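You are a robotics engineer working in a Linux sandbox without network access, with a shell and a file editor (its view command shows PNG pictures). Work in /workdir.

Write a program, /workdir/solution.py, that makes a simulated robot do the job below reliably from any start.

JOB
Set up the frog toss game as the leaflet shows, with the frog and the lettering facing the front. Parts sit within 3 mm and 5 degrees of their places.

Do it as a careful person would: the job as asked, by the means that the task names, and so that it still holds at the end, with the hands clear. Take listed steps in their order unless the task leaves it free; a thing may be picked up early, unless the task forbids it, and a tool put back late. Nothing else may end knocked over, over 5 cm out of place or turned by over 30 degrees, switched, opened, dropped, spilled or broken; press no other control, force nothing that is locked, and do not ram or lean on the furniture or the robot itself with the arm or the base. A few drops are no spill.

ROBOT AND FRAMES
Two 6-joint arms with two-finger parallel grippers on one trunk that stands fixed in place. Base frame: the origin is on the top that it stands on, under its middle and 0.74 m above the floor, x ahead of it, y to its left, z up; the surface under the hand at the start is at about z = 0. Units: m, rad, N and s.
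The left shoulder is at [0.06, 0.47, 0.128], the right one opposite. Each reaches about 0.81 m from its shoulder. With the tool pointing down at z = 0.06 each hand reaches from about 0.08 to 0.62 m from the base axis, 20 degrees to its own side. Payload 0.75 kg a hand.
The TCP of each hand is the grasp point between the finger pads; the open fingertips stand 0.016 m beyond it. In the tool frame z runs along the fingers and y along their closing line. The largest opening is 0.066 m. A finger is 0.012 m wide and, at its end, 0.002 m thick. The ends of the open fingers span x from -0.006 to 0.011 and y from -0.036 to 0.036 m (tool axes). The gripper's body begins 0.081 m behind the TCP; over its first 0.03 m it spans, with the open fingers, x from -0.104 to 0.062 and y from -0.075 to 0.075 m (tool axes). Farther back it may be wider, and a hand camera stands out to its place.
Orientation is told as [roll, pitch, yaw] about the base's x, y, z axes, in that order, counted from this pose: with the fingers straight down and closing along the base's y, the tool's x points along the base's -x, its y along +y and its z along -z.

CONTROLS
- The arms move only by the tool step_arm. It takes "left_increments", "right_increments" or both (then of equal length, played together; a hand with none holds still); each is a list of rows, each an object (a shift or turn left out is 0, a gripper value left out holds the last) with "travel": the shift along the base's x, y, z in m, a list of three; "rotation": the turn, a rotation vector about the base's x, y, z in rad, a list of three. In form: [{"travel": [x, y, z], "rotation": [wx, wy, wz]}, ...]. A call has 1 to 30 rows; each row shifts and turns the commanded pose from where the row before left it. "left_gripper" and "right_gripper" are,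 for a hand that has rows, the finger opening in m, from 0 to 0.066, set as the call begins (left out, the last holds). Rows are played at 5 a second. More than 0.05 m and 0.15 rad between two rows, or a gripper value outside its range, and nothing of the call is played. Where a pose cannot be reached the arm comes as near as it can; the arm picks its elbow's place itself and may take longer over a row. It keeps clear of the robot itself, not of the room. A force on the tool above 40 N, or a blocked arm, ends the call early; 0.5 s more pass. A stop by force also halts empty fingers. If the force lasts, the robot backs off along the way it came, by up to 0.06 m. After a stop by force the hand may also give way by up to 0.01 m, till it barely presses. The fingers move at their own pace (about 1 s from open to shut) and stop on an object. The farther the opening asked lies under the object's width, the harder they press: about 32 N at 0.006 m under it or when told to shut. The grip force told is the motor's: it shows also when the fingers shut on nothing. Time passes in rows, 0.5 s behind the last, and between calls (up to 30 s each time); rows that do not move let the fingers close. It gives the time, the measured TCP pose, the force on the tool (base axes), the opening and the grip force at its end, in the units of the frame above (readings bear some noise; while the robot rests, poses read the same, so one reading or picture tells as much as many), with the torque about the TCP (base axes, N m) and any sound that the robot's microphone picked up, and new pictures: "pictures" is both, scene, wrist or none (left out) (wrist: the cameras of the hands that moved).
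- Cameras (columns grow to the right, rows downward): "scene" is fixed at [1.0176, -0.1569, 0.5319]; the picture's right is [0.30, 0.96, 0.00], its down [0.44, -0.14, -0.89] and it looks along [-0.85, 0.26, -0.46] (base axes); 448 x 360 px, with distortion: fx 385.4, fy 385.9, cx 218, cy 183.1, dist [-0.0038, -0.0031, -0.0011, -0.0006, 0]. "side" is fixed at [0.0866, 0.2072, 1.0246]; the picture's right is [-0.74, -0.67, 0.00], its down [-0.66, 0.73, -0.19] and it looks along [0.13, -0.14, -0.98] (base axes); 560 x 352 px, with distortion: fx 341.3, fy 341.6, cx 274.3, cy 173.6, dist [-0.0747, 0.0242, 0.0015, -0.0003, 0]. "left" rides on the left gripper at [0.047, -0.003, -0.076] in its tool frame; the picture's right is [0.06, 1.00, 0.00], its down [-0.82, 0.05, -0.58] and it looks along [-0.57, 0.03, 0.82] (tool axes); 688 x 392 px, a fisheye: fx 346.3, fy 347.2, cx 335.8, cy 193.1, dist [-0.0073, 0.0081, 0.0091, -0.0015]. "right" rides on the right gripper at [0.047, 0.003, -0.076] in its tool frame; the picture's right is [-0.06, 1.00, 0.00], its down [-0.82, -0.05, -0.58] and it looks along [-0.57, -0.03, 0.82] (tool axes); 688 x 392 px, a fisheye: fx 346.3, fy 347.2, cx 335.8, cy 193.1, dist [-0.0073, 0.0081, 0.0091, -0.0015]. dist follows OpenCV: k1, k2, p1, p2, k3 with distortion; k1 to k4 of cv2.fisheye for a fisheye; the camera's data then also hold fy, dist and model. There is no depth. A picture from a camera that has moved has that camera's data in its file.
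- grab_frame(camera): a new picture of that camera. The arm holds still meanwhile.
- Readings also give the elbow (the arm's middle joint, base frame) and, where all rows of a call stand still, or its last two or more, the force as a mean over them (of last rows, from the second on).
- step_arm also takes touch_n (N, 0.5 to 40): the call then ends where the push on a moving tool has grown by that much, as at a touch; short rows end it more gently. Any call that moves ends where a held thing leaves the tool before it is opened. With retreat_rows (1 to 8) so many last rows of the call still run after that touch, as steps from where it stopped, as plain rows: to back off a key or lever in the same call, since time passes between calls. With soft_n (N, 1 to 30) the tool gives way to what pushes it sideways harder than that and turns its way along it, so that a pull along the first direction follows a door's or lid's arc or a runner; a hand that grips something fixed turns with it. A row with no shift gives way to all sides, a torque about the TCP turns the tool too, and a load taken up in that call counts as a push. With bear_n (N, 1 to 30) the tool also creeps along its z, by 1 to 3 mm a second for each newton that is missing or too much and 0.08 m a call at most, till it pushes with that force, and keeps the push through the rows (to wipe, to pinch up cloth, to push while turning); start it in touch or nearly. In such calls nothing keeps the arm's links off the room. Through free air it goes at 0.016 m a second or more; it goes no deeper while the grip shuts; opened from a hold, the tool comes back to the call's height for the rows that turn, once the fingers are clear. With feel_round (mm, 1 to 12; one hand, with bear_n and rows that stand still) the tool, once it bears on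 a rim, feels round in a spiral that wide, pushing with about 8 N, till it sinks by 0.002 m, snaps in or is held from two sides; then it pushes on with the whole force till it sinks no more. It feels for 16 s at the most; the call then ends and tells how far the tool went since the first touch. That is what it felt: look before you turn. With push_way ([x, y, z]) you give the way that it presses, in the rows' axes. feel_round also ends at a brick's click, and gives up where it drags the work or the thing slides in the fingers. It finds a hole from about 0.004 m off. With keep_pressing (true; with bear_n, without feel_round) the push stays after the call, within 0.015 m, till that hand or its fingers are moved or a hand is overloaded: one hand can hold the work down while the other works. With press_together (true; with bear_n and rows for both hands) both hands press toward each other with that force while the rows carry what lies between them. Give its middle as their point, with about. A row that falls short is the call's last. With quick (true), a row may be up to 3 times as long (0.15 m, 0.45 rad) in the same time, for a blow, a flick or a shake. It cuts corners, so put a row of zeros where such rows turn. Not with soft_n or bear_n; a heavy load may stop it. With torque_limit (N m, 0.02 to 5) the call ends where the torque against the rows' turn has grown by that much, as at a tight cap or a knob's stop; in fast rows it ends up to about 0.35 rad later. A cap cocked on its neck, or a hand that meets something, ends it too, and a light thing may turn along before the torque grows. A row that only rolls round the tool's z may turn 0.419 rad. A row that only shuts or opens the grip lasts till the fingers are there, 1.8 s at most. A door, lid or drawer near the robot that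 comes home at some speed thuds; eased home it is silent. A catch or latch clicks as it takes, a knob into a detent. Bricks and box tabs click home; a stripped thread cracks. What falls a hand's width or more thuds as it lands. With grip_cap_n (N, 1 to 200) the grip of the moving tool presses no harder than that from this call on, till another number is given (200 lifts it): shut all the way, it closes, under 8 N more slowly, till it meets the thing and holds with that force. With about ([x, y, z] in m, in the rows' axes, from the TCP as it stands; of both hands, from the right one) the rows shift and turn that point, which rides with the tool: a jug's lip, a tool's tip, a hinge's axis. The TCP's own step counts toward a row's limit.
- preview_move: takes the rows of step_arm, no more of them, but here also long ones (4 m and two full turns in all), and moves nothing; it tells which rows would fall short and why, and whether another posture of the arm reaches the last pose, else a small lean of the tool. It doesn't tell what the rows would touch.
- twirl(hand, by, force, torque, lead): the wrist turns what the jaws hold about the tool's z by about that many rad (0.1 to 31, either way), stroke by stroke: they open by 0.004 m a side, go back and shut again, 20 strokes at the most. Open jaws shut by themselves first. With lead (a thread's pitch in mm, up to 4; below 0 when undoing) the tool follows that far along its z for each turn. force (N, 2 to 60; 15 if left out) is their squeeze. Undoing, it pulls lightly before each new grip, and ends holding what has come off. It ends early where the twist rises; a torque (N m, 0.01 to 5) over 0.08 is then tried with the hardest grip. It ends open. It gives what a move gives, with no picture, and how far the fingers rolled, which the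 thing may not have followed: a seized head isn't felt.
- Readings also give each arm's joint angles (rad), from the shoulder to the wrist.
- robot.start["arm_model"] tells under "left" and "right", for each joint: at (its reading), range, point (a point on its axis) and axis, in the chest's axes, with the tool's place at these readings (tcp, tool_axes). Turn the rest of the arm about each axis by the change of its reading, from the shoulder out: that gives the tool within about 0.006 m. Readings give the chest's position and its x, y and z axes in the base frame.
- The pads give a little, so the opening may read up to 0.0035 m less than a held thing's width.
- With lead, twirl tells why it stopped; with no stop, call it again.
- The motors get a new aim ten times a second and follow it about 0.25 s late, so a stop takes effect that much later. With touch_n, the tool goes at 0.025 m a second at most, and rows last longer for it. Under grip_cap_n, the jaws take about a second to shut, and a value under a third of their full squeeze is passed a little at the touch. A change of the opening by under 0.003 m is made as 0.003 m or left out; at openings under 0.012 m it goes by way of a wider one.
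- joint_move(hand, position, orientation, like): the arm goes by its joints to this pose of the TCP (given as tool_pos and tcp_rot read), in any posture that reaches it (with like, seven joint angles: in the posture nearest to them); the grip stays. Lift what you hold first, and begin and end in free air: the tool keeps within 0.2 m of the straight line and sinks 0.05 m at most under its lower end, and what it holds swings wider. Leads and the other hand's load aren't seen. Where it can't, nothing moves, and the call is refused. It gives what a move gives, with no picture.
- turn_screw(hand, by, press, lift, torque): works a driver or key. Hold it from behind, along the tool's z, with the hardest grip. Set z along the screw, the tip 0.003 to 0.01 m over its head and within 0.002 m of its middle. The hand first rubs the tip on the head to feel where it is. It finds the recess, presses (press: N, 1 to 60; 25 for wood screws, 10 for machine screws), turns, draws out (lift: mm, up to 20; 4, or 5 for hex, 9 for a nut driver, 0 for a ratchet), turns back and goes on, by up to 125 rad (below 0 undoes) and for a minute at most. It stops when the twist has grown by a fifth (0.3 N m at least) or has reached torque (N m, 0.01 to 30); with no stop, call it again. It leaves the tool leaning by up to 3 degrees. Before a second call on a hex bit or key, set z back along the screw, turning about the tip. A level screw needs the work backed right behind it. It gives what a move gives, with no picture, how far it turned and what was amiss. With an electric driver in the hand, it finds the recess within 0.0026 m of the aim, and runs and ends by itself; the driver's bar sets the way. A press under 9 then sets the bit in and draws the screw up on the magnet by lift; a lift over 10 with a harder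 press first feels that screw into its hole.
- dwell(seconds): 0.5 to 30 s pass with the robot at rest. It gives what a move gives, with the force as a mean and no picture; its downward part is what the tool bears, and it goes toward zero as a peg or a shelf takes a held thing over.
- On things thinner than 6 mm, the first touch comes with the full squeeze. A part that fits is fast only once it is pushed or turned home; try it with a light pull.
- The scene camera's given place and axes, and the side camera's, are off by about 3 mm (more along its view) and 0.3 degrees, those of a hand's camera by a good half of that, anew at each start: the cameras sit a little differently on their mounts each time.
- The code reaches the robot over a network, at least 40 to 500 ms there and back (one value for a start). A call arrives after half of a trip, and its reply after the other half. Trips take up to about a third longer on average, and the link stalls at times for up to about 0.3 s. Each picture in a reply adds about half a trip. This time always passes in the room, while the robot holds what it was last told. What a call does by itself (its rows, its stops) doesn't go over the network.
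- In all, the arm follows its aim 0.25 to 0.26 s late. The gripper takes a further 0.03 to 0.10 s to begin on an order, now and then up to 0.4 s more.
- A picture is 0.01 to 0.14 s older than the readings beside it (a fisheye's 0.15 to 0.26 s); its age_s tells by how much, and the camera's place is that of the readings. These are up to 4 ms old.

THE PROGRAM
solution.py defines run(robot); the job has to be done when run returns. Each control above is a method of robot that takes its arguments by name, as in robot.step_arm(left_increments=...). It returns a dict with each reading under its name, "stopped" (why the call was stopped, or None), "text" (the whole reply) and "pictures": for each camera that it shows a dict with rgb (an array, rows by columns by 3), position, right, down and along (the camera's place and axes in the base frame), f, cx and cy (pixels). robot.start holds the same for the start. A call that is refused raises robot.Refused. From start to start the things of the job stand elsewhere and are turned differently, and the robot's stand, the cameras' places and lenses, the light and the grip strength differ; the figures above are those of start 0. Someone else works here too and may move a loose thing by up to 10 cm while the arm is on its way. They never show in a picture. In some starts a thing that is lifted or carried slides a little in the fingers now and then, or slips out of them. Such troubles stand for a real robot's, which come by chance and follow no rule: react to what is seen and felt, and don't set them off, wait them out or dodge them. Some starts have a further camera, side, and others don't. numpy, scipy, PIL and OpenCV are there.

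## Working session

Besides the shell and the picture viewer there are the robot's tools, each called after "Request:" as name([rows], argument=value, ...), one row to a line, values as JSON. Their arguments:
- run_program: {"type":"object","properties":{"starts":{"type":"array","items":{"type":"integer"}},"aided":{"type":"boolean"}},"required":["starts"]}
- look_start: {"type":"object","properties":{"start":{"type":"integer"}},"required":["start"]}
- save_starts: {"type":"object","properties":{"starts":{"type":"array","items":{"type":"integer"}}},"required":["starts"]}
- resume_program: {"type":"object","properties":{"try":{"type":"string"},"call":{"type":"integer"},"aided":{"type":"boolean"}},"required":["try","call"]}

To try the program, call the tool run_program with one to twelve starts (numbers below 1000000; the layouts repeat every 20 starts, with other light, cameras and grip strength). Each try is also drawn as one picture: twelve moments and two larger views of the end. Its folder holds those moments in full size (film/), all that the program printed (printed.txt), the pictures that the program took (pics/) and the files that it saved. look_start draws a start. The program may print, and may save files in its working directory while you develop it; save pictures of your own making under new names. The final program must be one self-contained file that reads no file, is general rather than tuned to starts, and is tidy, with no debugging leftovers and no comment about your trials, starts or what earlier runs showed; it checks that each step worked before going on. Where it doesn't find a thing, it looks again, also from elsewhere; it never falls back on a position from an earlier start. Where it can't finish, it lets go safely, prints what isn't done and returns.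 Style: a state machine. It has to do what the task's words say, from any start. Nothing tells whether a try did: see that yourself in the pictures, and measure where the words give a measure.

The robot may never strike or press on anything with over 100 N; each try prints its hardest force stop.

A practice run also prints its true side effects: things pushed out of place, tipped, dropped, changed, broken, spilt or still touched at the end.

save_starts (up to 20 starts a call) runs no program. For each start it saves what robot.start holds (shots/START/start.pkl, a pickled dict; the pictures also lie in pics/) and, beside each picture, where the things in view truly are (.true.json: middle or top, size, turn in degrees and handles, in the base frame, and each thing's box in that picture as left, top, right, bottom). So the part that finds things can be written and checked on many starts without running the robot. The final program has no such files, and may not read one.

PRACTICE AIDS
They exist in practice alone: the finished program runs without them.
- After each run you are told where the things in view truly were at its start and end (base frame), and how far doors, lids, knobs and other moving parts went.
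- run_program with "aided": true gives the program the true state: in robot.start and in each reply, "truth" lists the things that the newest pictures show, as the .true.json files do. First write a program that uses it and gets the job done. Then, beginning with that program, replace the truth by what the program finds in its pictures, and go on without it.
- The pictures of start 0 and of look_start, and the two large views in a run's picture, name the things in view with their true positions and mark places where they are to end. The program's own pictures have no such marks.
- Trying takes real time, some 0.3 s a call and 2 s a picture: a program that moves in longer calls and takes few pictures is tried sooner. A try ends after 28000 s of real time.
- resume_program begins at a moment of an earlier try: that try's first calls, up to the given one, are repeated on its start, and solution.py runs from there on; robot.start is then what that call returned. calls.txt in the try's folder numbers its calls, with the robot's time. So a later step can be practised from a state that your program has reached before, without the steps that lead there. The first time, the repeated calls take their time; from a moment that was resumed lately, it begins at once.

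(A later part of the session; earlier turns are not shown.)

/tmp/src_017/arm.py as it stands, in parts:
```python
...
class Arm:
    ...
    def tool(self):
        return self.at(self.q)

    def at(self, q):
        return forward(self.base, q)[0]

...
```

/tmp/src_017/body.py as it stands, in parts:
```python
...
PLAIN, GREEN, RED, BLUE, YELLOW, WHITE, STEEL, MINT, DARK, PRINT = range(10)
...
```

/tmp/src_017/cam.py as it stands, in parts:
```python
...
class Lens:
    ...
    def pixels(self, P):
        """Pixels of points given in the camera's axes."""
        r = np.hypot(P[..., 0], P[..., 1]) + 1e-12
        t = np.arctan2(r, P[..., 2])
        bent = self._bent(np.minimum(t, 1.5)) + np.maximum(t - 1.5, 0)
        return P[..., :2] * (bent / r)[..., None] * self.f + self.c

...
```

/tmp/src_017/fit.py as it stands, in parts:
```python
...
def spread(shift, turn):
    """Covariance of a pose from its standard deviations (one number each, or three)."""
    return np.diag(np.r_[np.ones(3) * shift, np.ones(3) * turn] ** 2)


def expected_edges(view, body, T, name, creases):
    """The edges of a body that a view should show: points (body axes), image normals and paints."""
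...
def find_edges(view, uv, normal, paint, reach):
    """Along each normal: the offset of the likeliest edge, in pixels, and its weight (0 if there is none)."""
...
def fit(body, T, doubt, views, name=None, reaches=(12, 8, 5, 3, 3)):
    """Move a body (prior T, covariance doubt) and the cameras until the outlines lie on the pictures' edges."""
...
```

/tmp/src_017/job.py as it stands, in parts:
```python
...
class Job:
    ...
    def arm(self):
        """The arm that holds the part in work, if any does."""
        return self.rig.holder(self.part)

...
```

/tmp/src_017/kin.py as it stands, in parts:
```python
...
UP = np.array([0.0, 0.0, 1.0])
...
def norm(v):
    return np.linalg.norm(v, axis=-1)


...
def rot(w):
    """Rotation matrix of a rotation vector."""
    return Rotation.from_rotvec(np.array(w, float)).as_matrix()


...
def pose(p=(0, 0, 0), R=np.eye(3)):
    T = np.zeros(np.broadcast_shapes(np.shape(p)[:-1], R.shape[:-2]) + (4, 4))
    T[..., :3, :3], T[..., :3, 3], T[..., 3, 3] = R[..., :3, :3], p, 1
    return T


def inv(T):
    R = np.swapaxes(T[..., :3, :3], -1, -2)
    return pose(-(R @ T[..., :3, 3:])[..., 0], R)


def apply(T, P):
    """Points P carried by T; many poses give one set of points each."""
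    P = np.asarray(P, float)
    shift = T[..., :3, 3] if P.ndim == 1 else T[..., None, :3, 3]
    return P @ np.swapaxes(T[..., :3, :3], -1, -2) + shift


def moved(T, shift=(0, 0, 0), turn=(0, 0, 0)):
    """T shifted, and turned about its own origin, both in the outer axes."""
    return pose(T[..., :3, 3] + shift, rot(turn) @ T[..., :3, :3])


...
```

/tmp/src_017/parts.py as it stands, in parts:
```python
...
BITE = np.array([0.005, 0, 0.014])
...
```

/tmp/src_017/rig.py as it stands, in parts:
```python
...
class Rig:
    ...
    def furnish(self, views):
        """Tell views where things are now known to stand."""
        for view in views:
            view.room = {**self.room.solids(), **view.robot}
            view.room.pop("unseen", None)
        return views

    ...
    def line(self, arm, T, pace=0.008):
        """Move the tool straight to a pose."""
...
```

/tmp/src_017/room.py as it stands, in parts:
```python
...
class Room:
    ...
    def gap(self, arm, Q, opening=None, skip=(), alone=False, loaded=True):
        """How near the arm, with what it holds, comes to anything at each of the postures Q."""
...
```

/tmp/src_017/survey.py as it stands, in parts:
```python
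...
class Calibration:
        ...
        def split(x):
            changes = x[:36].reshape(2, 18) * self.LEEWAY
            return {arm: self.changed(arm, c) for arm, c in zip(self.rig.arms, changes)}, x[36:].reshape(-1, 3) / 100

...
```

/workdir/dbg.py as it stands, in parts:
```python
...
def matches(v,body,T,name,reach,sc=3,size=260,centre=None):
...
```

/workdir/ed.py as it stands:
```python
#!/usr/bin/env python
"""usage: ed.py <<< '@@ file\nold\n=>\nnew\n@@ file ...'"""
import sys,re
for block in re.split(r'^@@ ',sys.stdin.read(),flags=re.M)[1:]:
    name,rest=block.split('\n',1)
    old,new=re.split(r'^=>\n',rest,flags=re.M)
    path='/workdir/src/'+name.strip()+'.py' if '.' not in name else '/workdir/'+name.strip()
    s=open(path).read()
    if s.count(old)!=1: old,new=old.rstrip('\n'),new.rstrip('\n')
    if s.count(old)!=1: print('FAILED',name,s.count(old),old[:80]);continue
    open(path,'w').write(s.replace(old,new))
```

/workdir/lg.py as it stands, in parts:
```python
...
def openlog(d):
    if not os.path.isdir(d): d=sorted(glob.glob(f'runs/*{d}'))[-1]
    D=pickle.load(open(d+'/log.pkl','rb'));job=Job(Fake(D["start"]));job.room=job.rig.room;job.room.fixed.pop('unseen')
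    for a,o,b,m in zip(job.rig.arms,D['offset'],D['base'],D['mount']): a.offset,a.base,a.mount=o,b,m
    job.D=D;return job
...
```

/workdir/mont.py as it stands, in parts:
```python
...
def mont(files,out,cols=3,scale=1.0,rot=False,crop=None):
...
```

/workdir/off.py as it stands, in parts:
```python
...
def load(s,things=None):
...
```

```bash
cd /workdir && cat src/room.py src/arm.py src/search.py; cat e2.py; cat lg.py
```

```text
# ---------------------------------------------------------------- the room, and ways through it

class Thing:
    """Something on the desk, with its pose once that is known, and the turns that leave it looking the same."""

    def __init__(self, name, body, twins=()):
        self.name, self.body = name, body
        self.twins = [np.eye(4)] + [pose(R=R) for R in twins]
        self.paint = body.paints[0]
        self.T, self.last_seen = None, None

    def lose(self):
        if self.T is not None:
            self.T, self.last_seen = None, self.centre

    @property
    def points(self):
        return self.body.skin(0.007 if self.body.radius < 0.08 else 0.016)

    @property
    def centre(self):
        return apply(self.T, self.body.middle)


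def gaps(P, solids, desk=True, reach=0.06):
    """For each set of points in P (sets, points, 3): how near it comes to the solids, at most reach."""
    gap = np.minimum(P[..., 2].min(1), reach) if desk else np.full(len(P), reach)
    middle = (P.min(1) + P.max(1)) / 2
    radius = norm(P.max(1) - middle)
    for body, T in solids:
        back = inv(T)
        centre = apply(back, middle)
        sets = np.flatnonzero(norm(centre - centre.clip(body.low, body.high)) < radius + reach)
        local = P[sets] @ back[:3, :3].T + back[:3, 3]
        near = np.all((local > body.low - reach) & (local < body.high + reach), -1)
        if near.any():
            d = np.full(near.shape, reach)
            d[near] = body.distance(local[near])
            gap[sets] = np.minimum(gap[sets], d.min(1))
    return gap


class Room:
    """What is known to stand where, and which postures and ways of the arms are free."""

    def __init__(self, arms, things):
        self.arms = arms
        self.things = {thing.name: thing for thing in things}
        self.fixed = {"pole": (POLE, pose()), **{arm.side + " base": (ARM_BASE, pose(arm.shoulder)) for arm in arms}}
        self.fixed["unseen"] = UNSEEN, pose()
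        self.random = np.random.default_rng(0)

    def other(self, arm):
        return self.arms[arm is self.arms[0]]

    def solids(self, skip=()):
        known = {t.name: (t.body, t.T) for t in self.things.values() if t.T is not None and t not in skip}
        return {**self.fixed, **known}

    def could_lie(self, thing, T):
        """Whether a thing in a pose would rest on something, without being inside it or in its very place."""
        P = apply(T, thing.points)
        solids = [(t.body, t.T) for t in self.things.values() if t.T is not None and t is not thing]
        gap = gaps(P[:, None], solids)
        return gap.min() < 0.03 and np.mean(gap < -0.004) < 0.25 and np.mean(gap < 0.001) < 0.7

    def heights(self, P, skip=()):
        """The height of what lies on the desk at each of some points."""
        eye = P.mean(0) + 10 * UP
        rays = unit(P - eye)
        far = np.min([body.first_hit(apply(inv(T), eye), rays @ T[:3, :3])[0] for body, T in self.solids(skip).values()], axis=0)
        return np.maximum(eye[2] + far * rays[:, 2], 0)

    def obstacles(self, arm, skip=(), alone=False):
        """What an arm must keep off; alone leaves out the other arm and its load, which can make way."""
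        other = self.other(arm)
        solids = self.solids((*skip, arm.load, other.load if alone else None))
        return list(solids.values()) + ([] if alone else list(other.solids().values()))

    def gap(self, arm, Q, opening=None, skip=(), alone=False, loaded=True):
        """How near the arm, with what it holds, comes to anything at each of the postures Q."""
        Q = np.atleast_2d(Q)
        points = hand_points(arm.opening if opening is None else opening)
        if loaded and arm.load:
            points = np.vstack([points, apply(inv(arm.grasp), arm.load.points)])
        obstacles = self.obstacles(arm, skip, alone)
        return np.minimum(gaps(apply(arm.at(Q), points), obstacles), self.link_gap(arm, Q, obstacles))

    def link_gap(self, arm, Q, obstacles):
        return gaps(arm.link_points(Q), [s for s in obstacles if s is not self.fixed[arm.side + " base"]], reach=0.1) - 0.04

    def route(self, arm, goal, margin=0.025, tries=150):
        """Joint-space corners of a free way to a posture, or None."""
        ends = np.array([arm.goal, goal])
        tools = arm.at(ends)
        end_gaps = self.gap(arm, ends)
        if end_gaps[1] < 0.002:
            return None

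        def free(Q):
            away = norm(arm.at(Q)[:, None, :3, 3] - tools[:, :3, 3])
            needed = np.minimum(margin, (end_gaps - 0.002 + 0.2 * away).min(1))
            return (self.gap(arm, Q) >= needed) & (arm.slack(Q) > min(0, arm.slack(ends).min()) - 0.02)

        def toward(a, b):
            """How far the straight way from a to b is free: b itself, a posture short of it, or None."""
            Q = np.linspace(a, b, int(np.abs((b - a) * arm.LEVER).sum() / 0.02) + 2)
            for first in range(1, len(Q), 12):
                blocked = first + np.flatnonzero(~free(Q[first:first + 12]))
                if len(blocked):
                    return Q[blocked[0] - 2] if blocked[0] > 2 else None
            return b

        def grow(tree, q):
            branch = min(tree, key=lambda branch: norm((branch[-1] - q) * arm.LEVER))
            end = toward(branch[-1], q)
            if end is not None:
                tree.append(branch + [end])
            return end

        def straighten(way):
            kept = [0]
            while kept[-1] < len(way) - 1:
                kept.append(next((k for k in range(len(way) - 1, kept[-1] + 1, -1)
                                  if toward(way[kept[-1]], way[k]) is way[k]), kept[-1] + 1))
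            return [way[k] for k in kept]

        if toward(ends[0], goal) is goal:
            return list(ends)
        # Two trees of free ways grow from the ends, first up and back, then at random, until they meet.
        trees = [[[q]] for q in ends]
        stops = [arm.solve(moved(T, lift * way)) for lift in (0.06, 0.13) for T in tools for way in (UP, -T[:3, 2])]
        for k in range(tries):
            one = k // 2 % 2
            mix = ends[0] + (ends[1] - ends[0]) * self.random.uniform(0, 1, 6)
            if k < len(stops):
                q = stops[k]
            elif k % 2:
                q = arm.solve(moved(arm.at(mix), self.random.uniform((-0.08, -0.08, 0), (0.05, 0.08, 0.2))))
            else:
                q = (mix if k % 3 else ends[one]) + self.random.normal(size=6) * 0.08 / arm.LEVER
            end = grow(trees[one], q)
            if end is not None and grow(trees[1 - one], end) is end:
                way = straighten(trees[0][-1] + trees[1][-1][-2::-1])
                return straighten([p for a, b in zip(way, way[1:]) for p in (a, (a + b) / 2)] + way[-1:])
        return None

    def viewpoints(self, arm, points, distances, liking, skip=(), alone=False, count=6, dip=0.35):
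        """Postures from which the open hand's camera sees the points, the best first.

        liking rates the directions toward the camera and the postures. The points lie dip rad off the fingers' line.
        """
        centre = points.mean(0)
        far, turn, rise, spin = grid(distances, np.arange(16) * np.pi / 8, np.radians([20, 32, 45, 58, 72, 86]),
                                     np.arange(12) * np.pi / 6)
        R = Rz(turn) @ Ry(rise - np.pi / 2) @ Rz(spin) @ TOOL_DOWN
        toward = -R[:, :, 2]
        R = R @ Ry(dip)
        T = pose(centre + toward * far[:, None] - R @ arm.mount[:3, 3], R)
        Q = arm.solve(T)
        score = (liking(toward, Q) - 0.25 * norm((Q - arm.goal) * arm.LEVER) - 1.5 * (far - min(distances))
                 - 0.5 * np.maximum(0.15 - arm.slack(Q), 0))
        order = np.argsort(-score)
        order = order[(arm.slack(Q[order]) > 0.02) & (T[order, 2, 3] > 0.06)]
        view = View(None, arm.lens, None, arm.blind(WIDE))
        view.room = dict(enumerate(s for s in self.obstacles(arm, skip, alone) if s[0] is not UNSEEN))
        rated = []
        for batch in np.array_split(order, len(order) // 60 + 1):
            if len(batch) == 0 or len(rated) >= count and sorted(rated)[-count][0] > score[batch[0]]:
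                break
            for k, gap in zip(batch, self.gap(arm, Q[batch], WIDE, alone=alone)):
                view.camera = T[k] @ arm.mount
                seen = view.sees(points).mean() if gap > 0.022 else 0
                if seen > 0.3:
                    rated.append((score[k] + 2.5 * (seen - 1) - 10 * max(0.04 - gap, 0), k))
        return [Q[k] for _, k in sorted(rated, reverse=True)[:count]]


# ---------------------------------------------------------------- the arms

WIDE = 0.066


class Trouble(Exception):
    """A step did not work; the state machine decides how to go on."""


class NoWay(Trouble):
    """A move could not be planned, so nothing has moved."""


class TableMoved(Trouble):
    """The pictures don't show the game table where it stood."""


class Arm:
    """One arm: its readings, its calibration, and what it was last told."""

    LOW = np.array([-2.6, -1.6, 0.47, -2.2, 0.3, -2.9])
    HIGH = np.array([2.6, 1.1, 2.9, 2.2, 2.08, 2.9])
    LEVER = np.array([0.5, 0.5, 0.4, 0.2, 0.25, 0.12])
    # A joint comes to rest off its aim: by sag per N m of weight, and by friction against its motion.
    SAG = np.array([0, 3.2, 2.3, 12, 8, 0]) / 1000
    FRICTION = np.array([5.5, 2.2, 4.5, 3, 2.7, 5]) / 1000
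    FRICTION_UNDER_LOAD = np.array([0, 1.8, 1.2, 0, 0, 0]) / 1000

    def __init__(self, side, start):
        self.side = side
        self.signs = np.array([-1, 1, 1, -1, 1, -1]) if side == "left" else np.ones(6)
        self.shoulder = np.add(start["chest position"], start["arm_model"][side]["point"][1])
        self.base = self.drawn_base = pose(self.shoulder)
        self.offset, self.trim, self.way = np.zeros(6), np.zeros(6), np.zeros(6)
        self.load, self.grasp, self.width = None, None, None
        self.read(start)
        self.lose_aim()
        picture = start["pictures"][side]
        self.lens = Lens(picture)
        self.mount = inv(self.told(start)) @ camera_pose(picture)
        self._blinds = {}

    def told(self, reply):
        turn = Rotation.from_euler("xyz", reply[self.side + "_tcp_rot"]).as_matrix()
        return pose(reply[self.side + "_tool_pos"], turn @ TOOL_DOWN)

    def read(self, reply):
        joints = np.delete(reply[self.side + "_joint angles"], 2) * self.signs
        solved = inverse(self.drawn_base, self.told(reply))
        self.reading = (joints + solved) / 2 if np.abs(joints - solved).max() < 0.01 else joints
        self.opening = reply[self.side + "_opening"]
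        self.force = np.array(reply[self.side + "_wrist_force"])

    def lose_aim(self):
        """After a stop the controller takes the measured pose as its aim."""
        self.aim, self.goal, self.aim_known = self.reading.copy(), self.q, False

    @property
    def q(self):
        return self.reading + self.offset

    @property
    def tool(self):
        return self.at(self.q)

    def at(self, q):
        return forward(self.base, q)[0]

    def as_drawn(self, q):
        """The tool pose as the controller reckons it."""
        return forward(self.drawn_base, q)[0]

    def solve(self, T):
        return inverse(self.base, T)

    def slack(self, q):
        """How far joint angles are from a limit or a singular posture, in rad; below 0 they won't do."""
        wrist = forward(np.eye(4), q)[1][..., 3, :2]
        return np.minimum(np.minimum(q - self.LOW, self.HIGH - q).min(-1), 5 * (norm(wrist) - 0.11))

    def aim_for(self, q, way):
        """What to command so that the joints, each moving the given way, come to rest at q."""
        weight = gravity(q)
        friction = self.FRICTION + self.FRICTION_UNDER_LOAD * np.abs(weight)
        return q - self.offset + self.trim - self.SAG * weight + friction * way

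    def rows(self, path):
        """Rows of step_arm that take the joints through a path."""
        rows, here = [], self.q
        for q in path:
            step = q - here
            self.way = np.where(np.abs(step) > 2e-5, np.clip(step / 0.0015, -1, 1), self.way)
            aim = self.aim_for(q, self.way)
            change = twist(self.as_drawn(aim), self.as_drawn(self.aim))
            n = int(max(norm(change[:3]) / 0.046, norm(change[3:]) / 0.14)) + 1
            rows += [{"travel": (change[:3] / n).tolist(), "rotation": (change[3:] / n).tolist()}] * n
            self.aim, self.goal, here = aim, q, q
        return rows

    def link_points(self, q):
        """Points along the middle of the forearm and the outer half of the upper arm."""
        points = forward(self.base, q)[1]
        shoulder, elbow, wrist = (points[..., k, None, :] for k in (1, 2, 3))
        t = np.linspace(0, 1, 8)[:, None]
        return np.concatenate([elbow + (shoulder - elbow) * t / 2, elbow + (wrist - elbow) * t * 1.08], -2)

    def solids(self, q=None, opening=None):
        """The arm as bodies with their poses."""
        T, points, _ = forward(self.base, self.q if q is None else q)
        solids = {self.side + " hand": (hand_body(round(1000 * (self.opening if opening is None else opening))), T)}
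        for name, body, a, b in (("upper arm", UPPER_ARM, points[1], points[2]), ("forearm", FORE_ARM, points[2], points[3])):
            solids[f"{self.side} {name}"] = body, pose(a, np.stack([*across(b - a), unit(b - a)], 1))
        return solids

    def blind(self, opening=None):
        """The pixels of this hand's camera that its own fingers cover, or the picture's rim if opening is below 0."""
        key = round(1000 * (self.opening if opening is None else opening))
        if key not in self._blinds:
            mask = np.ones((self.lens.height, self.lens.width), np.uint8)
            mask[1:-1, 1:-1] = 0
            for _, corners in finger_hulls(key / 1000) if key >= 0 else ():
                edges = np.vstack([np.linspace(a, b, 6) for a, b in combinations(corners, 2)])
                uv = self.lens.pixels(apply(inv(self.mount), edges))
                cv2.fillConvexPoly(mask, cv2.convexHull(uv.round().astype(np.int32)), 1)
            self._blinds[key] = cv2.dilate(mask, np.ones((7, 7), np.uint8)) > 0
        return self._blinds[key]

    def find_mount(self, pictures):
        """Learn how the camera sits on the hand from where the open fingers show in its pictures."""
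        lifted, found = pose(UP), []
        fingers = Body(finger_hulls(self.opening))
        for rgb in pictures:
            view = View(rgb, self.lens, lifted @ self.mount, self.blind(-1))
            view.doubt = spread(0.0017, 0.003)
            result = fit(fingers, lifted, spread(1e-5, 1e-5), [view], reaches=(16, 10, 6, 4, 4))
            if result.good():
                found.append(twist(result.cameras[0], view.camera))
        if found:
            change = np.median(found, axis=0)
            self.mount, self._blinds = moved(self.mount, change[:3], change[3:]), {}


def timed(arm, corners, pace):
    """A path through joint-space corners cut into rows, slowing at each corner; pace is a row's length in m."""
    path = []
    for a, b in zip(corners, corners[1:]):
        T = arm.at(np.linspace(a, b, 13))
        steps = np.maximum(norm(np.diff(T[:, :3, 3], axis=0)), 0.3 * angle(T[1:], T[:-1]))
        length = np.r_[0, np.cumsum(np.maximum(steps, 0.2 * np.abs(b - a).max() / 12) + 1e-9)]
        n = int(length[-1] / pace) + 3
        speed = np.minimum(np.minimum(np.arange(n) + 1, n - np.arange(n)), 3)
        shares = np.interp(np.cumsum(speed) / speed.sum() * length[-1], length, np.linspace(0, 1, 13))
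        path += [a + (b - a) * share for share in shares]
    return path


# ---------------------------------------------------------------- searching pictures for shapes

def explained(eye, P, far, hit, paint):
    """Which sight lines through P, meeting a known thing's paint hit after far, could show a paint without it being there."""
    if paint in (WHITE, STEEL):
        return (hit != GREEN) & (eye[2] + np.minimum(far, 2) * unit(P - eye)[:, 2] > 0.0095)
    return np.isin(hit, (paint, PRINT))


class Patch:
    """Part of a view, redrawn round a point: how much each pixel speaks for a paint, and how far one sees there."""

    def __init__(self, view, centre, radius, pixel, paint, skip):
        eye = view.camera[:3, 3]
        self.size = n = int(2 * radius / pixel)
        along = unit(centre - eye)
        u, w = across(along)
        b, a = grid(*[(np.arange(2 * n) + 0.5 - n) * pixel / 2] * 2)
        P = (centre + a[:, None] * u + b[:, None] * w).reshape(2 * n, 2 * n, 3)
        uv = view.pixels(P)
        evidence = (likeness_map(sample(view.rgb, uv), paint, pixel / 2) - 0.4) * view.shows(uv)
        self.evidence = cv2.resize(evidence.astype(np.float32), (n, n), interpolation=cv2.INTER_AREA).ravel()
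        P = cv2.resize(P, (n, n), interpolation=cv2.INTER_AREA).reshape(-1, 3)
        far, paints = view.first_hit(P, view.others(skip))
        self.evidence[cv2.dilate(np.uint8(explained(eye, P, far, paints, paint)).reshape(n, n), np.ones((3, 3))).ravel() > 0] = 0
        self.depth = np.float32(far * (unit(P - eye) @ along) + 0.004)
        axes = np.array([u, w, along])
        axes[:2] = axes[:2] * norm(centre - eye) / pixel + along * n / 2
        self.projection = np.c_[axes, -axes @ eye]

    def scores(self, points, T):
        """For each pose: the evidence in the pixels that the points cover."""
        n, points = self.size, np.c_[points, np.ones(len(points))].T.astype(np.float32)
        scores = []
        for some in np.array_split(T, len(T) * points.shape[1] // 200000 + 1):
            x, y, depth = ((self.projection @ some).astype(np.float32) @ points).transpose(1, 0, 2)
            depth = np.maximum(depth, 1e-3)
            x, y = x / depth, y / depth
            inside = (x >= 0) & (x < n) & (y >= 0) & (y < n)
            pixel = (y.astype(np.int32) * n + x.astype(np.int32)) * inside
            pixel *= depth < self.depth[pixel]
            covered = np.zeros((len(some), n * n), np.float32)
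            covered.ravel()[pixel + np.arange(len(some))[:, None] * n * n] = 1
            scores.append(covered[:, 1:] @ self.evidence[1:])
        return np.concatenate(scores)


def search(layers, seeds, sway, views, pixel, skip=(), twins=(np.eye(4),), count=6, breadth=1200):
    """Climb from seed poses to the distinct poses where the layers (paint, points) best cover their paints.

    sway is the size of the first random steps: three shifts and three turns about the layers' middle.
    """
    random = np.random.default_rng(0)
    points = np.vstack([P for _, P in layers])
    middle = points.mean(0)
    reach = norm(points - middle).max()
    centres = apply(seeds, middle)
    radius = reach + norm(centres - centres.mean(0)).max() + 3 * max(sway[:3])
    patches = [(Patch(view, centres.mean(0), radius, pixel, paint, skip), P - middle) for view in views for paint, P in layers]

    def rate(T):
        return sum(patch.scores(P, T) for patch, P in patches)

    T = seeds @ pose(middle)
    score = rate(T)
    for scale, lines in zip(0.75 ** np.arange(9), np.geomspace(breadth // 8, 2 * count, 9).astype(int)):
        keep = distinct(T, np.argsort(-score), lines, twins, 0.35 * reach, 0.35)
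        T, score = T[keep], score[keep]
        steps = random.normal(size=(len(T), int(breadth * scale / len(T)) + 1, 6)) * sway * scale
        steps *= random.uniform(0.2, 1, steps.shape[:2] + (1,))
        tries = moved(np.repeat(T, steps.shape[1], 0), *np.hsplit(steps.reshape(-1, 6), 2))
        rated = rate(tries).reshape(len(T), -1)
        best = np.arange(len(T)) * rated.shape[1] + rated.argmax(1)
        T = np.where((rated.max(1) > score)[:, None, None], tries[best], T)
        score = np.maximum(score, rated.max(1))
    keep = distinct(T, np.argsort(-score), count, twins, 0.35 * reach, 0.35)
    return T[keep] @ pose(-middle), score[keep] * pixel ** 2 / len(views)


def distinct(T, order, count, twins, shift, turn):
    """The first poses in an order that differ from all earlier ones by more than a shift or a turn."""
    keep, left = [], np.asarray(order)
    while len(left) and len(keep) < count:
        keep.append(left[0])
        turned = np.min([angle(T[left], T[left[0]] @ twin) for twin in twins], axis=0)
        left = left[(norm(T[left, :3, 3] - T[left[0], :3, 3]) > shift) | (turned > turn)]
    return keep


def spots(views, paint, heights, skip=()):
    """Places over the desk where the views agree on a paint that nothing known explains, the clearest first."""
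    step = 0.004
    x, y = np.arange(DESK[0, 0], DESK[1, 0], step), np.arange(DESK[0, 1], DESK[1, 1], step)
    found = []
    for height in heights:
        P = np.stack(grid(x, y, [height]), 1)
        pixels = [view.pixels(P) for view in views]
        seen = np.array([view.shows(uv) for view, uv in zip(views, pixels)])
        shown = np.array([likeness_map(sample(view.rgb, uv).reshape(len(x), len(y), 3), paint, step).ravel() > 0.5
                          for view, uv in zip(views, pixels)])
        seen &= np.sum(shown & seen, 0) > 0.2 * np.sum(seen, 0)
        for view, free in zip(views, seen):
            eye, Q = view.camera[:3, 3], P[free]
            far, hit = view.first_hit(Q, view.others(skip))
            landing = (eye + (Q - eye) * eye[2] / max(eye[2] - height, 1e-3))[:, :2]
            on_desk = np.all((landing > DESK[0]) & (landing < DESK[1]), 1)
            free[free] = (far > norm(Q - eye)) & ~explained(eye, Q, far, hit, paint) & (hit != RED) & (on_desk | np.isfinite(far))
        vote = np.sum(shown & seen, 0) / (np.sum(seen, 0) + 1)
        mask = np.uint8(vote > 0.4).reshape(len(x), len(y))
        labels = (cv2.connectedComponents(cv2.dilate(mask, np.ones((3, 3))))[1] * mask).ravel()
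        found += [(np.sum(vote[labels == k] ** 3), P[labels == k].mean(0)) for k in np.flatnonzero(np.bincount(labels) > 3) if k]
    places = []
    for _, place in sorted(found, key=lambda spot: -spot[0]):
        if all(norm(place[:2] - other[:2]) > 0.035 for other in places):
            places.append(place)
    return places
# regression of refit on logged pre-grasp views and insertion pairs (with slides)
from lg import *
import collections
last=[];Rig.note=lambda s,*a:last.append(a)
pre=collections.defaultdict(list);ins=collections.defaultdict(list);rg=np.random.default_rng(0)
kinds=sys.argv[2:] or ['frog','stand','wheel','hoop','wall']
for d in sorted(glob.glob('runs/%s_start*'%sys.argv[1])):
    job=openlog(d);L=job.D['log'];seen=collections.Counter()
    for k in range(3,len(L)):
        t=L[k]['tag'].split()
        if len(t)<2 or t[-1] not in kinds: continue
        name=' '.join(t[1:]);p=job.room.things[name];own=L[k]['load'][L[k]['side']=='right']
        if t[0]=='pick' and not own and L[k-1]['tag'].split()[0]=='find':
            vs=[at(job,j) for j in range(k-(2 if t[-1]=='wall' else 3),k+1)][::-1];vs[0].doubt=spread(.0003,.0015)
            ok=job.scout.refit(p,vs,spread(.004,.1));r=[a for a in last if a[0]=='refit'][-1];pre[t[-1]].append((ok,r[2],r[3][0]/max(r[4][0],1),r[4][0],d[-2:],k))
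        if t[0]=='insert' and own and L[k-1]['tag']==L[k]['tag'] and L[k]['time']-L[k-1]['time']<2.5:
            seen[name]+=1
            if seen[name] not in (2,3): continue
            vs=[at(job,k-1),at(job,k)];a=vs[1].arm;T0=p.T
            try: job.scout.anchor(vs)
            except Trouble: print('table',d,k);continue
            ok=job.scout.refit(p,vs);r=[a for a in last if a[0]=='refit'][-1];T1=p.T
            e=[]
            for j in range(2):
                s=unit(rg.normal(size=3)*[1,0,1])*.005;job.rig.put(p,a.tool@pose(BITE+s,Ry(rg.choice([-.08,.08])))@pose(-BITE)@inv(a.tool)@T1)
                e.append(norm(apply(p.T,p.feet)-apply(T1,p.feet)).max()*1e3 if job.scout.refit(p,vs) and 0 else None)
                e[-1]=norm(apply(p.T,p.feet)-apply(T1,p.feet)).max()*1e3*(1 if last[-1][0]!='refit' or last[-1][2]>.62 else -1)
            ins[t[-1]].append((ok,r[2],norm(apply(T0,p.feet)-apply(T1,p.feet)).max()*1e3,e,d[-2:],k))
for n,r in pre.items(): print('pre',n,len(r),'fail',[(x[4],x[5]) for x in r if not x[0]],'share',np.sort([x[1] for x in r])[:4],'newest',np.sort([x[2] for x in r])[:5],'n',np.sort([x[3] for x in r])[:3])
for n,r in ins.items():
    e=np.array([x[3] for x in r]).ravel()
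    print('ins',n,len(r),'fail',[(x[4],x[5]) for x in r if not x[0]],'share',np.sort([x[1] for x in r])[:3],'moved>2',[(x[4],x[5],round(x[2],1)) for x in r if x[2]>2],'slid: rejected',np.sum(e<0),'wrong',np.sort(e[e>.8]).round(1),'of',len(e))
# tools for the logs of x_dev runs
from off import *
import sys,time
exec(''.join(open('/workdir/src/'+f+'.py').read() for f in ('parts','plan','scout','hands','job')))
Rig.note=lambda *a:None
def openlog(d):
    if not os.path.isdir(d): d=sorted(glob.glob(f'runs/*{d}'))[-1]
    D=pickle.load(open(d+'/log.pkl','rb'));job=Job(Fake(D["start"]));job.room=job.rig.room;job.room.fixed.pop('unseen')
    for a,o,b,m in zip(job.rig.arms,D['offset'],D['base'],D['mount']): a.offset,a.base,a.mount=o,b,m
    job.D=D;return job
def at(job,k):
    d=job.D['log'][k];rig=job.rig
    for n,T in d['things'].items(): job.room.things[n].T=T
    for a,q,o,l in zip(rig.arms,d['q'],d['openings'],d['load']):
        a.reading=q-a.offset;a.goal=a.q;a.opening=o;a.load=l and job.room.things[l]
        if l: a.grasp=inv(a.load.T)@a.tool;a.width=o
    v=rig.view(rig.arms[d['side']=='right'],cv2.imdecode(d['jpg'],1));v.tag=d['tag'];return v
def snap(v,reaches=(8,5,3,3)):
    "correct the camera by the table"
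    v.doubt=spread(.002,.008);F=fit(TABLE,v.room['game table'][1],spread(1e-5,1e-5),[v],'game table',reaches);v.camera=F.cameras[0];v.doubt=F.covariance[6:,6:];return v
if __name__=='__main__':
    # lg.py run scale cols size k k k ... ; size 0 = whole picture
    job=openlog(sys.argv[1]);sc=float(sys.argv[2]);size=int(sys.argv[4]);ims=[]
    for k in sys.argv[5:]:
        bare=k.endswith('b');k=int(k.rstrip('b'));v=at(job,k);name=' '.join(v.tag.split()[1:]);t=job.room.things.get(name)
        ok=t is not None and t.T is not None
        im=draw(v,[(t.body,t.T,name)] if ok and not bare else [],sc,t.centre if ok and size else None,size,gamma=.8)
        cv2.putText(im,f'{k}{v.tag} {v.arm.side[0]}',(3,12),0,.45,(0,255,255),1);ims.append(im)
    mont(ims,'v/a.png',cols=int(sys.argv[3]))
```

```bash
cd /workdir && cat dbg.py | head -40; cat off.py | head -60; grep -n "refit.*wall" runs/017_start13/notes.txt | head -60
```

```text
from lg import *
def matches(v,body,T,name,reach,sc=3,size=260,centre=None):
    im=(255*(np.clip(v.rgb,0,255)[:,:,::-1]/255)**.7).astype(np.uint8);im=cv2.resize(im,None,fx=sc,fy=sc,interpolation=cv2.INTER_CUBIC)
    P,n,paint=expected_edges(v,body,T,name,reach<=3);uv=v.pixels(apply(T,P));o,w=find_edges(v,uv,n,paint,reach)
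    for u,nn,oo,ww,p in zip(uv,n,o,w,paint):
        a=((u+.5)*sc).astype(int);b=((u+nn*oo+.5)*sc).astype(int)
        cv2.circle(im,tuple(map(int,a)),1,(255,255,0) if p==PLAIN else (255,0,255),-1)
        if ww>0: cv2.line(im,tuple(map(int,a)),tuple(map(int,b)),(0,255,0),1)
    u=(v.pixels(apply(T,body.middle) if centre is None else centre)*sc).astype(int);h=size*sc//2;im=cv2.copyMakeBorder(im,h,h,h,h,cv2.BORDER_CONSTANT);u=np.clip(u,0,[im.shape[1]-2*h,im.shape[0]-2*h])
    return np.ascontiguousarray(im[u[1]:u[1]+2*h,u[0]:u[0]+2*h][::-1,::-1])
from mt import *
class Fake:
    Refused=Exception
    def __init__(s,start): s.start=start
def run_dir(s):
    return sorted(d for d in glob.glob(f'runs/0*_start{s}') if int(d[5:8])>=12 and int(d[5:8])<=16 and os.path.exists(d+'/log.pkl'))[-1]
def set_arms(rig,D,d):
    for a,q,o in zip(rig.arms,d['q'],D['offset']): a.reading=q-o;a.goal=a.q
    arm=rig.arms[d['side']=='right'];arm.reading=d['reading'];arm.goal=arm.q
    return arm
def view_of(rig,D,d):
    return rig.view(set_arms(rig,D,d),d['rgb'])
def load(s,things=None):
    D=pickle.load(open(run_dir(s)+'/log.pkl','rb'))
    rig=Rig(Fake(D['start']),things or [Thing('game table',TABLE)])
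    f=f'v/cal_{run_dir(s)[5:]}.pkl'
    if not os.path.exists(f):
        cal=Calibration(rig)
        for a in rig.arms: a.find_mount([d['rgb'] for d in D['log'] if d['side']==a.side and d['tag']=='cal']);cal.mounts[a]=a.mount
        for d in D['log']:
            if d['tag']=='cal': cal.add(view_of(rig,D,d))
        pickle.dump(([(a.offset,a.base,a.mount) for a in rig.arms],cal.table.T,cal.solve(cal.sightings,cal.places)[0],len(cal.sightings),len(cal.places)),open(f,'wb'))
    M,T,*D['info']=pickle.load(open(f,'rb'))
    for a,m in zip(rig.arms,M): a.offset,a.base,a.mount=m;a._blinds={}
    rig.room.things['game table'].T=T
    t=D['log'][-1]['truth']['game table'][0];D['fix']=T@inv(flat(*t['centre'][:2],np.radians(t['yaw']),TOP))
    return D,rig
if __name__=='__main__':
    import sys
    for s in range(int(sys.argv[1]),int(sys.argv[2])):
        D,rig=load(s);T=rig.room.things['game table'].T;print(s,D['info'],(twist(T,inv(D['fix'])@T)*1e3).round(1),[(twist(a.base,a.drawn_base)*1e3).round(1) for a in rig.arms])
145: 394 c187 p99 refit back wall 0.936 [67 65] [71 70] [0.8 -0.8 1.4 56.1 -9.9 2.4]
150: 406 c190 p100 refit back wall 0.926 [59 67 61] [67 69 66] [-0.4 1.6 -4.4 -38.5 1.9 -6.0]
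154: 412 c195 p101 refit back wall 0.893 [25] [28] [-4.3 -2.3 -0.3 -20.5 40.3 -3.2]
159: 425 c200 p104 refit back wall 0.829 [165  34] [200  40] [-1.3 3.8 4.5 35.2 12.4 5.0]
163: 428 c204 p106 refit back wall 0.931 [187  44] [196  52] [-1.3 0.1 1.3 3.6 10.2 -1.1]
167: 432 c209 p108 refit back wall 0.88 [163  78] [192  82] [0.3 3.1 -0.8 25.6 -2.6 2.9]
171: 437 c214 p110 refit back wall 0.891 [168  77] [193  82] [0.4 2.7 0.4 27.8 -2.9 4.1]
175: 442 c219 p112 refit back wall 0.966 [155  43] [157  48] [0.4 -0.5 -0.9 -5.6 -3.9 -0.3]
179: 444 c222 p114 refit back wall 0.938 [107  76] [112  83] [0.3 1.3 -0.2 9.0 -0.1 -0.7]
184: 447 c226 p116 refit back wall 0.982 [123  91] [126  92] [0.4 0.0 0.5 -1.8 -1.3 2.1]
189: 460 c228 p118 refit first side wall 0.795 [19 78] [37 85] [-1.3 -3.2 -8.2 -15.7 27.6 25.0]
192: 466 c230 p119 refit first side wall 0.805 [78 11 76] [81 40 84] [-0.2 2.3 0.7 20.8 -39.4 -25.7]
194: 472 c235 p120 refit first side wall 0.897 [61] [68] [1.3 0.2 1.3 0.3 -47.0 -3.7]
199: 495 c241 p123 refit first side wall 0.874 [74 23] [78 33] [-0.1 -0.2 7.9 -16.9 -53.0 10.3]
202: 498 c245 p125 refit first side wall 0.841 [72 23] [83 30] [0.0 0.0 0.4 0.6 -1.1 -0.3]
205: 502 c250 p127 refit first side wall 0.869 [71 22] [76 31] [-1.6 0.5 -0.6 13.6 41.9 -4.6]
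208: 507 c255 p129 refit first side wall 0.86 [64 22] [67 33] [-0.3 -0.2 -0.6 -7.4 5.9 1.0]
211: 509 c258 p131 refit first side wall 0.915 [60 26] [60 34] [0.1 -0.1 0.3 -3.2 3.2 -1.0]
215: 512 c262 p133 refit first side wall 0.968 [60 62] [60 66] [0.0 -0.1 0.1 -2.8 -0.5 -1.5]
219: 528 c265 p135 refit second side wall 0.593 [31 33] [31 77] [-1.2 -1.0 -0.3 45.3 19.6 -23.5]
221: 558 c271 p140 refit second side wall 0.605 [31 38] [31 83] [-2.4 -0.9 -4.6 -25.1 13.9 -39.3]
224: 565 c273 p141 refit second side wall 0.669 [59 25 37] [68 28 85] [-1.2 -0.0 -0.6 17.0 16.5 32.7]
226: 571 c278 p142 refit second side wall 0.882 [15] [17] [0.0 0.2 -3.5 -6.2 30.8 -2.5]
229: 594 c283 p144 refit second side wall 0.933 [ 88 122] [ 93 132] [-7.3 -14.0 -16.1 -31.5 72.3 -51.1]
235: 603 c287 p147 refit second side wall 0.946 [84 22] [89 23] [-0.5 -1.2 -4.5 -17.6 -17.9 8.2]
238: 606 c291 p149 refit second side wall 0.724 [81 24] [121  24] [-0.2 4.9 -5.8 85.8 -3.4 -23.2]
241: 611 c296 p151 refit second side wall 0.834 [77 49] [96 55] [0.8 1.7 -0.4 27.0 -4.3 -7.9]
244: 613 c299 p153 refit second side wall 0.897 [71 42] [75 51] [-1.8 0.3 7.0 -10.3 24.3 19.1]
250: 632 c304 p155 refit second side wall 0.921 [125  86] [137  92] [-0.6 4.9 -6.1 71.3 71.1 46.0]
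256: 643 c308 p158 refit second side wall 0.891 [77 37] [85 43] [-0.5 -0.2 0.2 -5.9 5.4 -6.2]
259: 646 c312 p160 refit second side wall 0.641 [48 34] [83 45] [-0.1 -0.2 0.7 -4.2 1.3 -2.6]
262: 650 c317 p162 refit second side wall 0.867 [94 23] [109  26] [1.1 7.3 -8.1 110.3 -17.2 -28.3]
265: 653 c320 p164 refit second side wall 0.864 [44 26] [55 26] [-1.6 -0.6 0.6 -11.3 23.4 -9.2]
269: 656 c324 p166 refit second side wall 0.968 [58 32] [59 34] [0.0 -1.6 -5.2 0.2 -16.9 3.7]
279: 672 c327 p169 refit back wall 0.918 [83 49 25] [87 50 34] [-0.2 0.6 0.5 5.3 4.1 -0.5]
283: 672 c327 p169 refit first side wall 0.978 [32 61 39] [33 61 41] [0.3 0.6 -0.4 14.3 -9.7 -0.6]
284: 672 c327 p169 refit second side wall 0.743 [13 14 25] [31 14 25] [0.2 0.4 -1.1 -25.2 13.0 12.0]
```

```bash
cd /workdir && cat > t1.py <<'E'
from dbg import *
job=openlog(sys.argv[1]);ims=[]
for k in sys.argv[2:]:
    v=at(job,int(k));name=' '.join(v.tag.split()[1:]);p=job.room.things[name]
    ims.append(matches(v,p.body,p.T,name,3,sc=2,size=300))
mont(ims,'v/a.png',cols=3)
E
OMP_NUM_THREADS=1 python t1.py 017_start13 133 134 147 148 160 161
```

```text
(no output)
```

View /workdir/v/a.png

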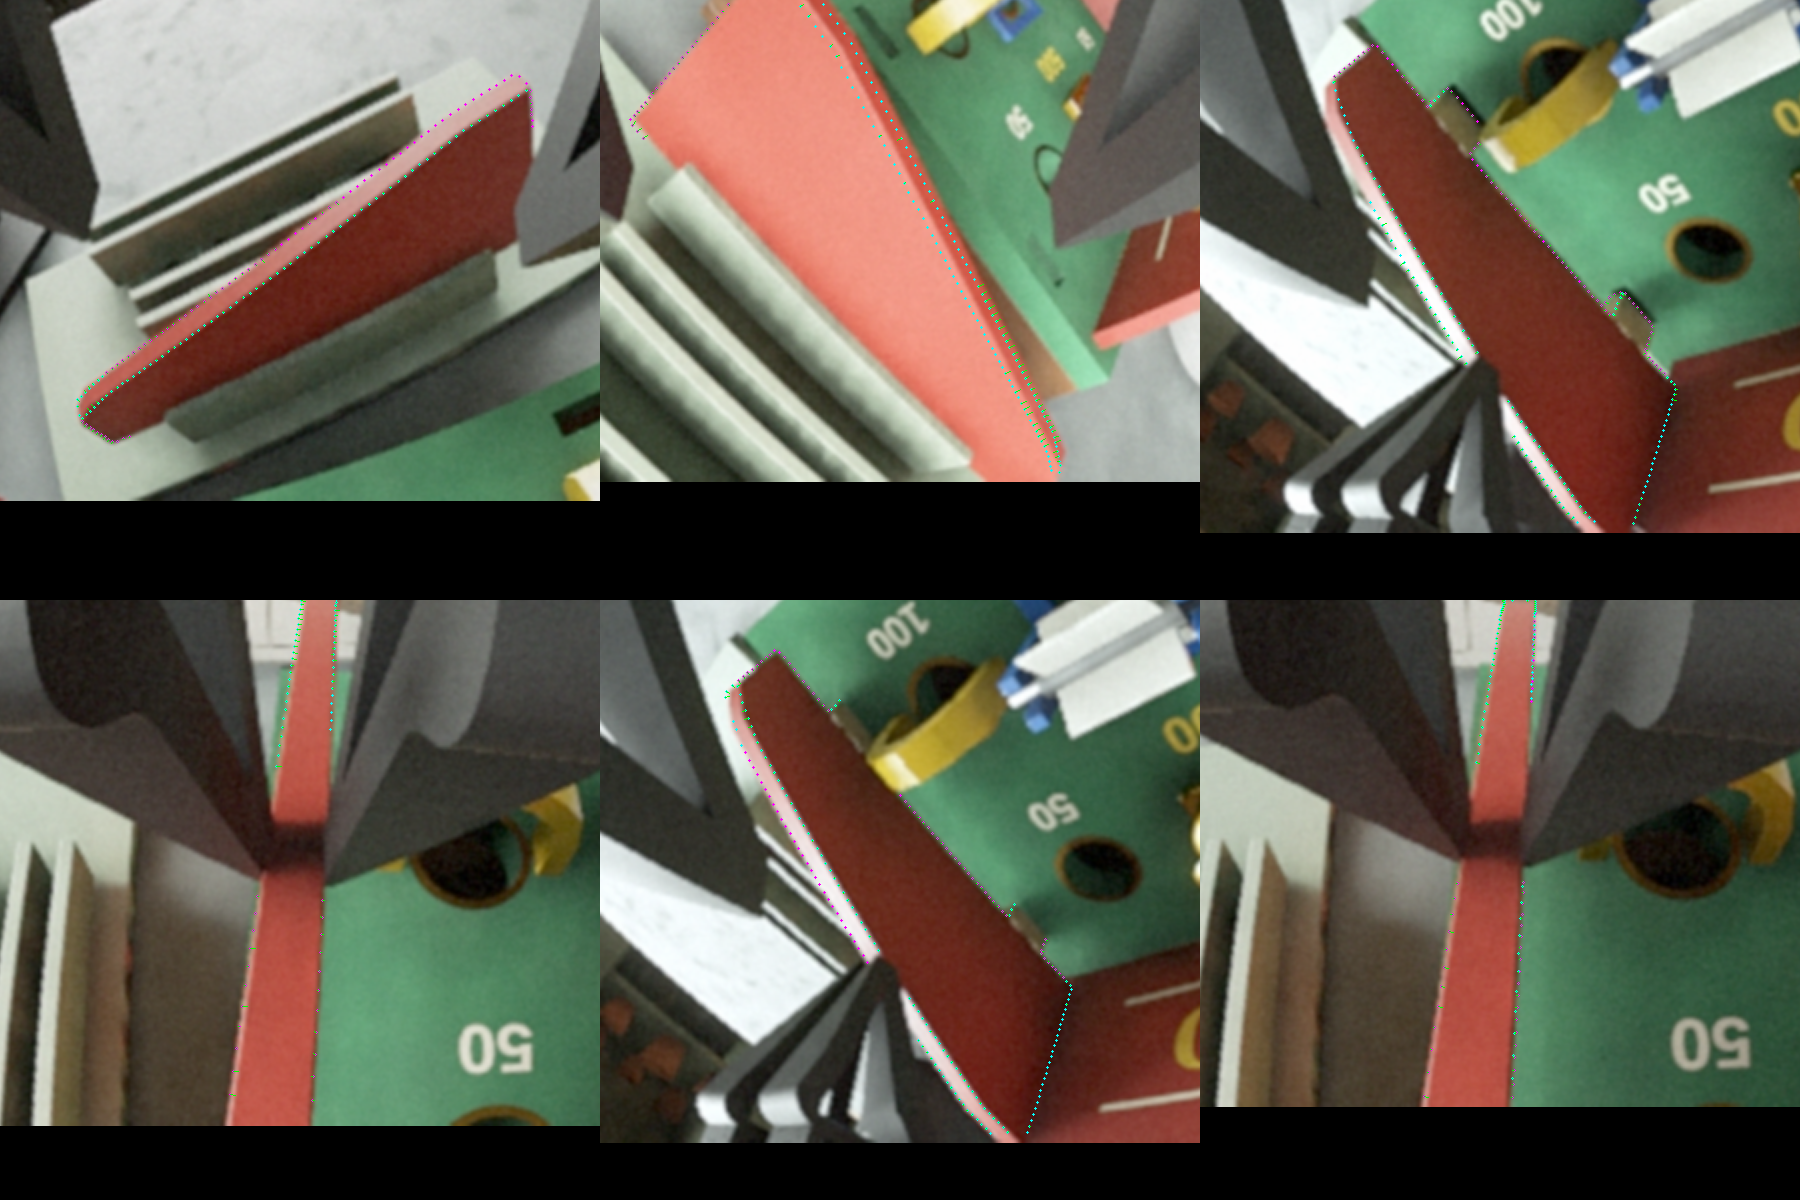

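```bash
cd /workdir && ./ed.py <<'E'
@@ hands
        """Draw a hand out into free air: up with a part, else backward, or any way that brings it no nearer to anything."""
        start = arm.at(arm.goal)
        first = UP if arm.load else -start[:3, 2]
        least = min(self.room.gap(arm, arm.goal)[0], 0.02) - 0.001
=>
        """Draw a hand out into free air: up with a part, else backward, or any way that brings it no nearer to anything."""
        start = arm.at(arm.goal)
        first = UP if arm.load else -start[:3, 2]
        least = min(self.room.gap(arm, arm.goal)[0], 0.02) - 0.001
        if arm.load and least < 0.001:
            # A part that touches something may stand in a slot.
            self.rig.line(arm, moved(start, 0.025 * UP), 0.005)
            start, least = arm.at(arm.goal), min(self.room.gap(arm, arm.goal)[0], 0.02) - 0.001
@@ scout
def looseness(arm):
    """Covariance of a held part's pose: it shifts along the fingers' faces and turns round the line between them."""
    R, lever = arm.tool[:3, :3], arm.load.T[:3, 3] - apply(arm.tool, BITE)
    J = np.block([[R, np.cross(R.T, lever).T], [np.zeros((3, 3)), R]])
    return J @ spread([0.002, 0.001, 0.002], [0.03, 0.07, 0.03]) @ J.T
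=>
def held_pose(arm):
    """A held part's likely pose and its covariance: it shifts along the fingers' faces and turns between them."""
    G, play = arm.grasp, 1
    if arm.load.paint == RED and arm.width < 0.012:
        # A wall that is pinched by its faces lies flat between the fingers.
        R = rot(np.cross(G[:3, 1], np.sign(G[1, 1]) * Y)) @ G[:3, :3]
        G, play = pose(apply(G, BITE) * [1, 0, 1] - R @ BITE, R), 0.4
    T, R = arm.tool @ inv(G), arm.tool[:3, :3]
    J = np.block([[R, np.cross(R.T, T[:3, 3] - apply(arm.tool, BITE)).T], [np.zeros((3, 3)), R]])
    return T, J @ spread([0.002, 0.001 * play, 0.002], [0.03 * play, 0.07, 0.03 * play]) @ J.T
@@ scout
        doubt = doubt if doubt is not None else looseness(arm) if arm else spread(0.004, 0.1)
        result = fit(part.body, part.T, doubt, self.rig.furnish(views), part.name)
        if result.share < 0.78:
            wider = fit(part.body, part.T, 9 * doubt, views, part.name, (24, 16, 12, 8, 5, 3, 3))
=>
        T, doubt = (part.T, doubt) if doubt is not None else held_pose(arm) if arm else (part.T, spread(0.004, 0.1))
        result = fit(part.body, T, doubt, self.rig.furnish(views), part.name)
        if result.share < 0.78:
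            wider = fit(part.body, T, 9 * doubt, views, part.name, (24, 16, 12, 8, 5, 3, 3))
E
time OMP_NUM_THREADS=1 python e2.py 017 wall
```

```text
pre wall 33 fail [('t1', 121), ('11', 121), ('11', 124), ('11', 160), ('12', 117), ('12', 120)] share [0.56 0.6  0.64 0.64] newest [0.   0.   0.06 0.12 0.19] n [ 0 34 35]
ins wall 48 fail [] share [0.75 0.79 0.8 ] moved>2 [('t1', 132, np.float64(2.1)), ('t1', 155, np.float64(2.4)), ('10', 156, np.float64(2.1)), ('10', 212, np.float64(11.3)), ('11', 133, np.float64(2.5)), ('11', 135, np.float64(6.9)), ('13', 107, np.float64(4.6)), ('13', 126, np.float64(4.1)), ('13', 150, np.float64(9.6))] slid: rejected 0 wrong [ 1.2  3.  12.  12.1] of 96
real	0m22.638s
user	0m20.977s
sys	0m0.690s
```

```bash
cd /workdir && ./ed.py <<'E'
@@ fit
    for reach in reaches:
        seen = []
        for view, camera in zip(views, poses[1:]):
            view.camera = camera
            P, normal, paint = expected_edges(view, body, poses[0], name, reach <= 3)
            uv = view.pixels(apply(poses[0], P))
            offset, weight = find_edges(view, uv, normal, paint, reach)
            weight = weight * np.where(paint == PLAIN, 0.4, 1) * min(1, 150 / max(1, np.count_nonzero(weight)))
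            seen.append((P, normal, uv + normal * offset[:, None], weight, paint != PLAIN))
=>
    for stage in reaches:
        seen = []
        for view, camera in zip(views, poses[1:]):
            view.camera = camera
            P, normal, paint = expected_edges(view, body, poses[0], name, stage <= 3)
            uv = view.pixels(apply(poses[0], P))
            # From near by, the same doubt spans more pixels.
            near = np.clip(0.18 / norm(apply(poses[0], P) - camera[:3, 3]).min(initial=1), 1, 2.5) if name else 1
            reach = round(3 + (stage - 3) * near)
            offset, weight = find_edges(view, uv, normal, paint, reach)
            weight = weight * np.where(paint == PLAIN, 0.4, 1) * min(1, 150 / max(1, np.count_nonzero(weight)))
            seen.append((P, normal, uv + normal * offset[:, None], weight, paint != PLAIN, reach))
@@ fit
            for k, (view, (P, normal, target, weight, painted)) in enumerate(zip(views, seen), 1):
=>
            for k, (view, (P, normal, target, weight, painted, reach)) in enumerate(zip(views, seen), 1):
E
time OMP_NUM_THREADS=1 python e2.py 017
```

```text
pre frog 17 fail [] share [0.77 0.79 0.82 0.84] newest [0.59 0.63 0.81 0.83 0.84] n [63 88 89]
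pre stand 10 fail [] share [0.86 0.86 0.92 0.92] newest [0.85 0.89 0.89 0.89 0.92] n [103 125 197]
pre wheel 10 fail [] share [0.91 0.92 0.95 0.95] newest [0.92 0.95 0.95 0.97 0.97] n [109 109 110]
pre hoop 17 fail [] share [0.72 0.77 0.84 0.84] newest [0.76 0.82 0.88 0.89 0.9 ] n [65 65 68]
pre wall 33 fail [('t1', 121), ('10', 204), ('11', 121), ('11', 124), ('11', 160), ('12', 120), ('t6', 102)] share [0.53 0.6  0.61 0.62] newest [0.   0.11 0.2  0.35 0.42] n [ 0 35 38]
ins frog 16 fail [] share [0.7  0.71 0.75] moved>2 [] slid: rejected 1 wrong [5.8] of 32
ins stand 16 fail [] share [0.84 0.88 0.91] moved>2 [] slid: rejected 0 wrong [] of 32
ins wheel 16 fail [] share [0.7  0.74 0.75] moved>2 [('10', 71, np.float64(6.4))] slid: rejected 0 wrong [0.9 0.9 0.9 1.  1.  1.1] of 32
ins hoop 32 fail [] share [0.71 0.76 0.76] moved>2 [('10', 105, np.float64(2.2))] slid: rejected 0 wrong [] of 64
ins wall 48 fail [] share [0.75 0.76 0.8 ] moved>2 [('t1', 132, np.float64(2.1)), ('t1', 155, np.float64(2.4)), ('11', 133, np.float64(2.5)), ('11', 135, np.float64(6.9)), ('13', 107, np.float64(4.6)), ('13', 126, np.float64(4.0)), ('13', 150, np.float64(9.6))] slid: rejected 0 wrong [ 1.1  1.1  1.6  2.3  2.3  2.3 11.7 11.9] of 96
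real	0m49.908s
user	0m48.583s
sys	0m0.475s
```

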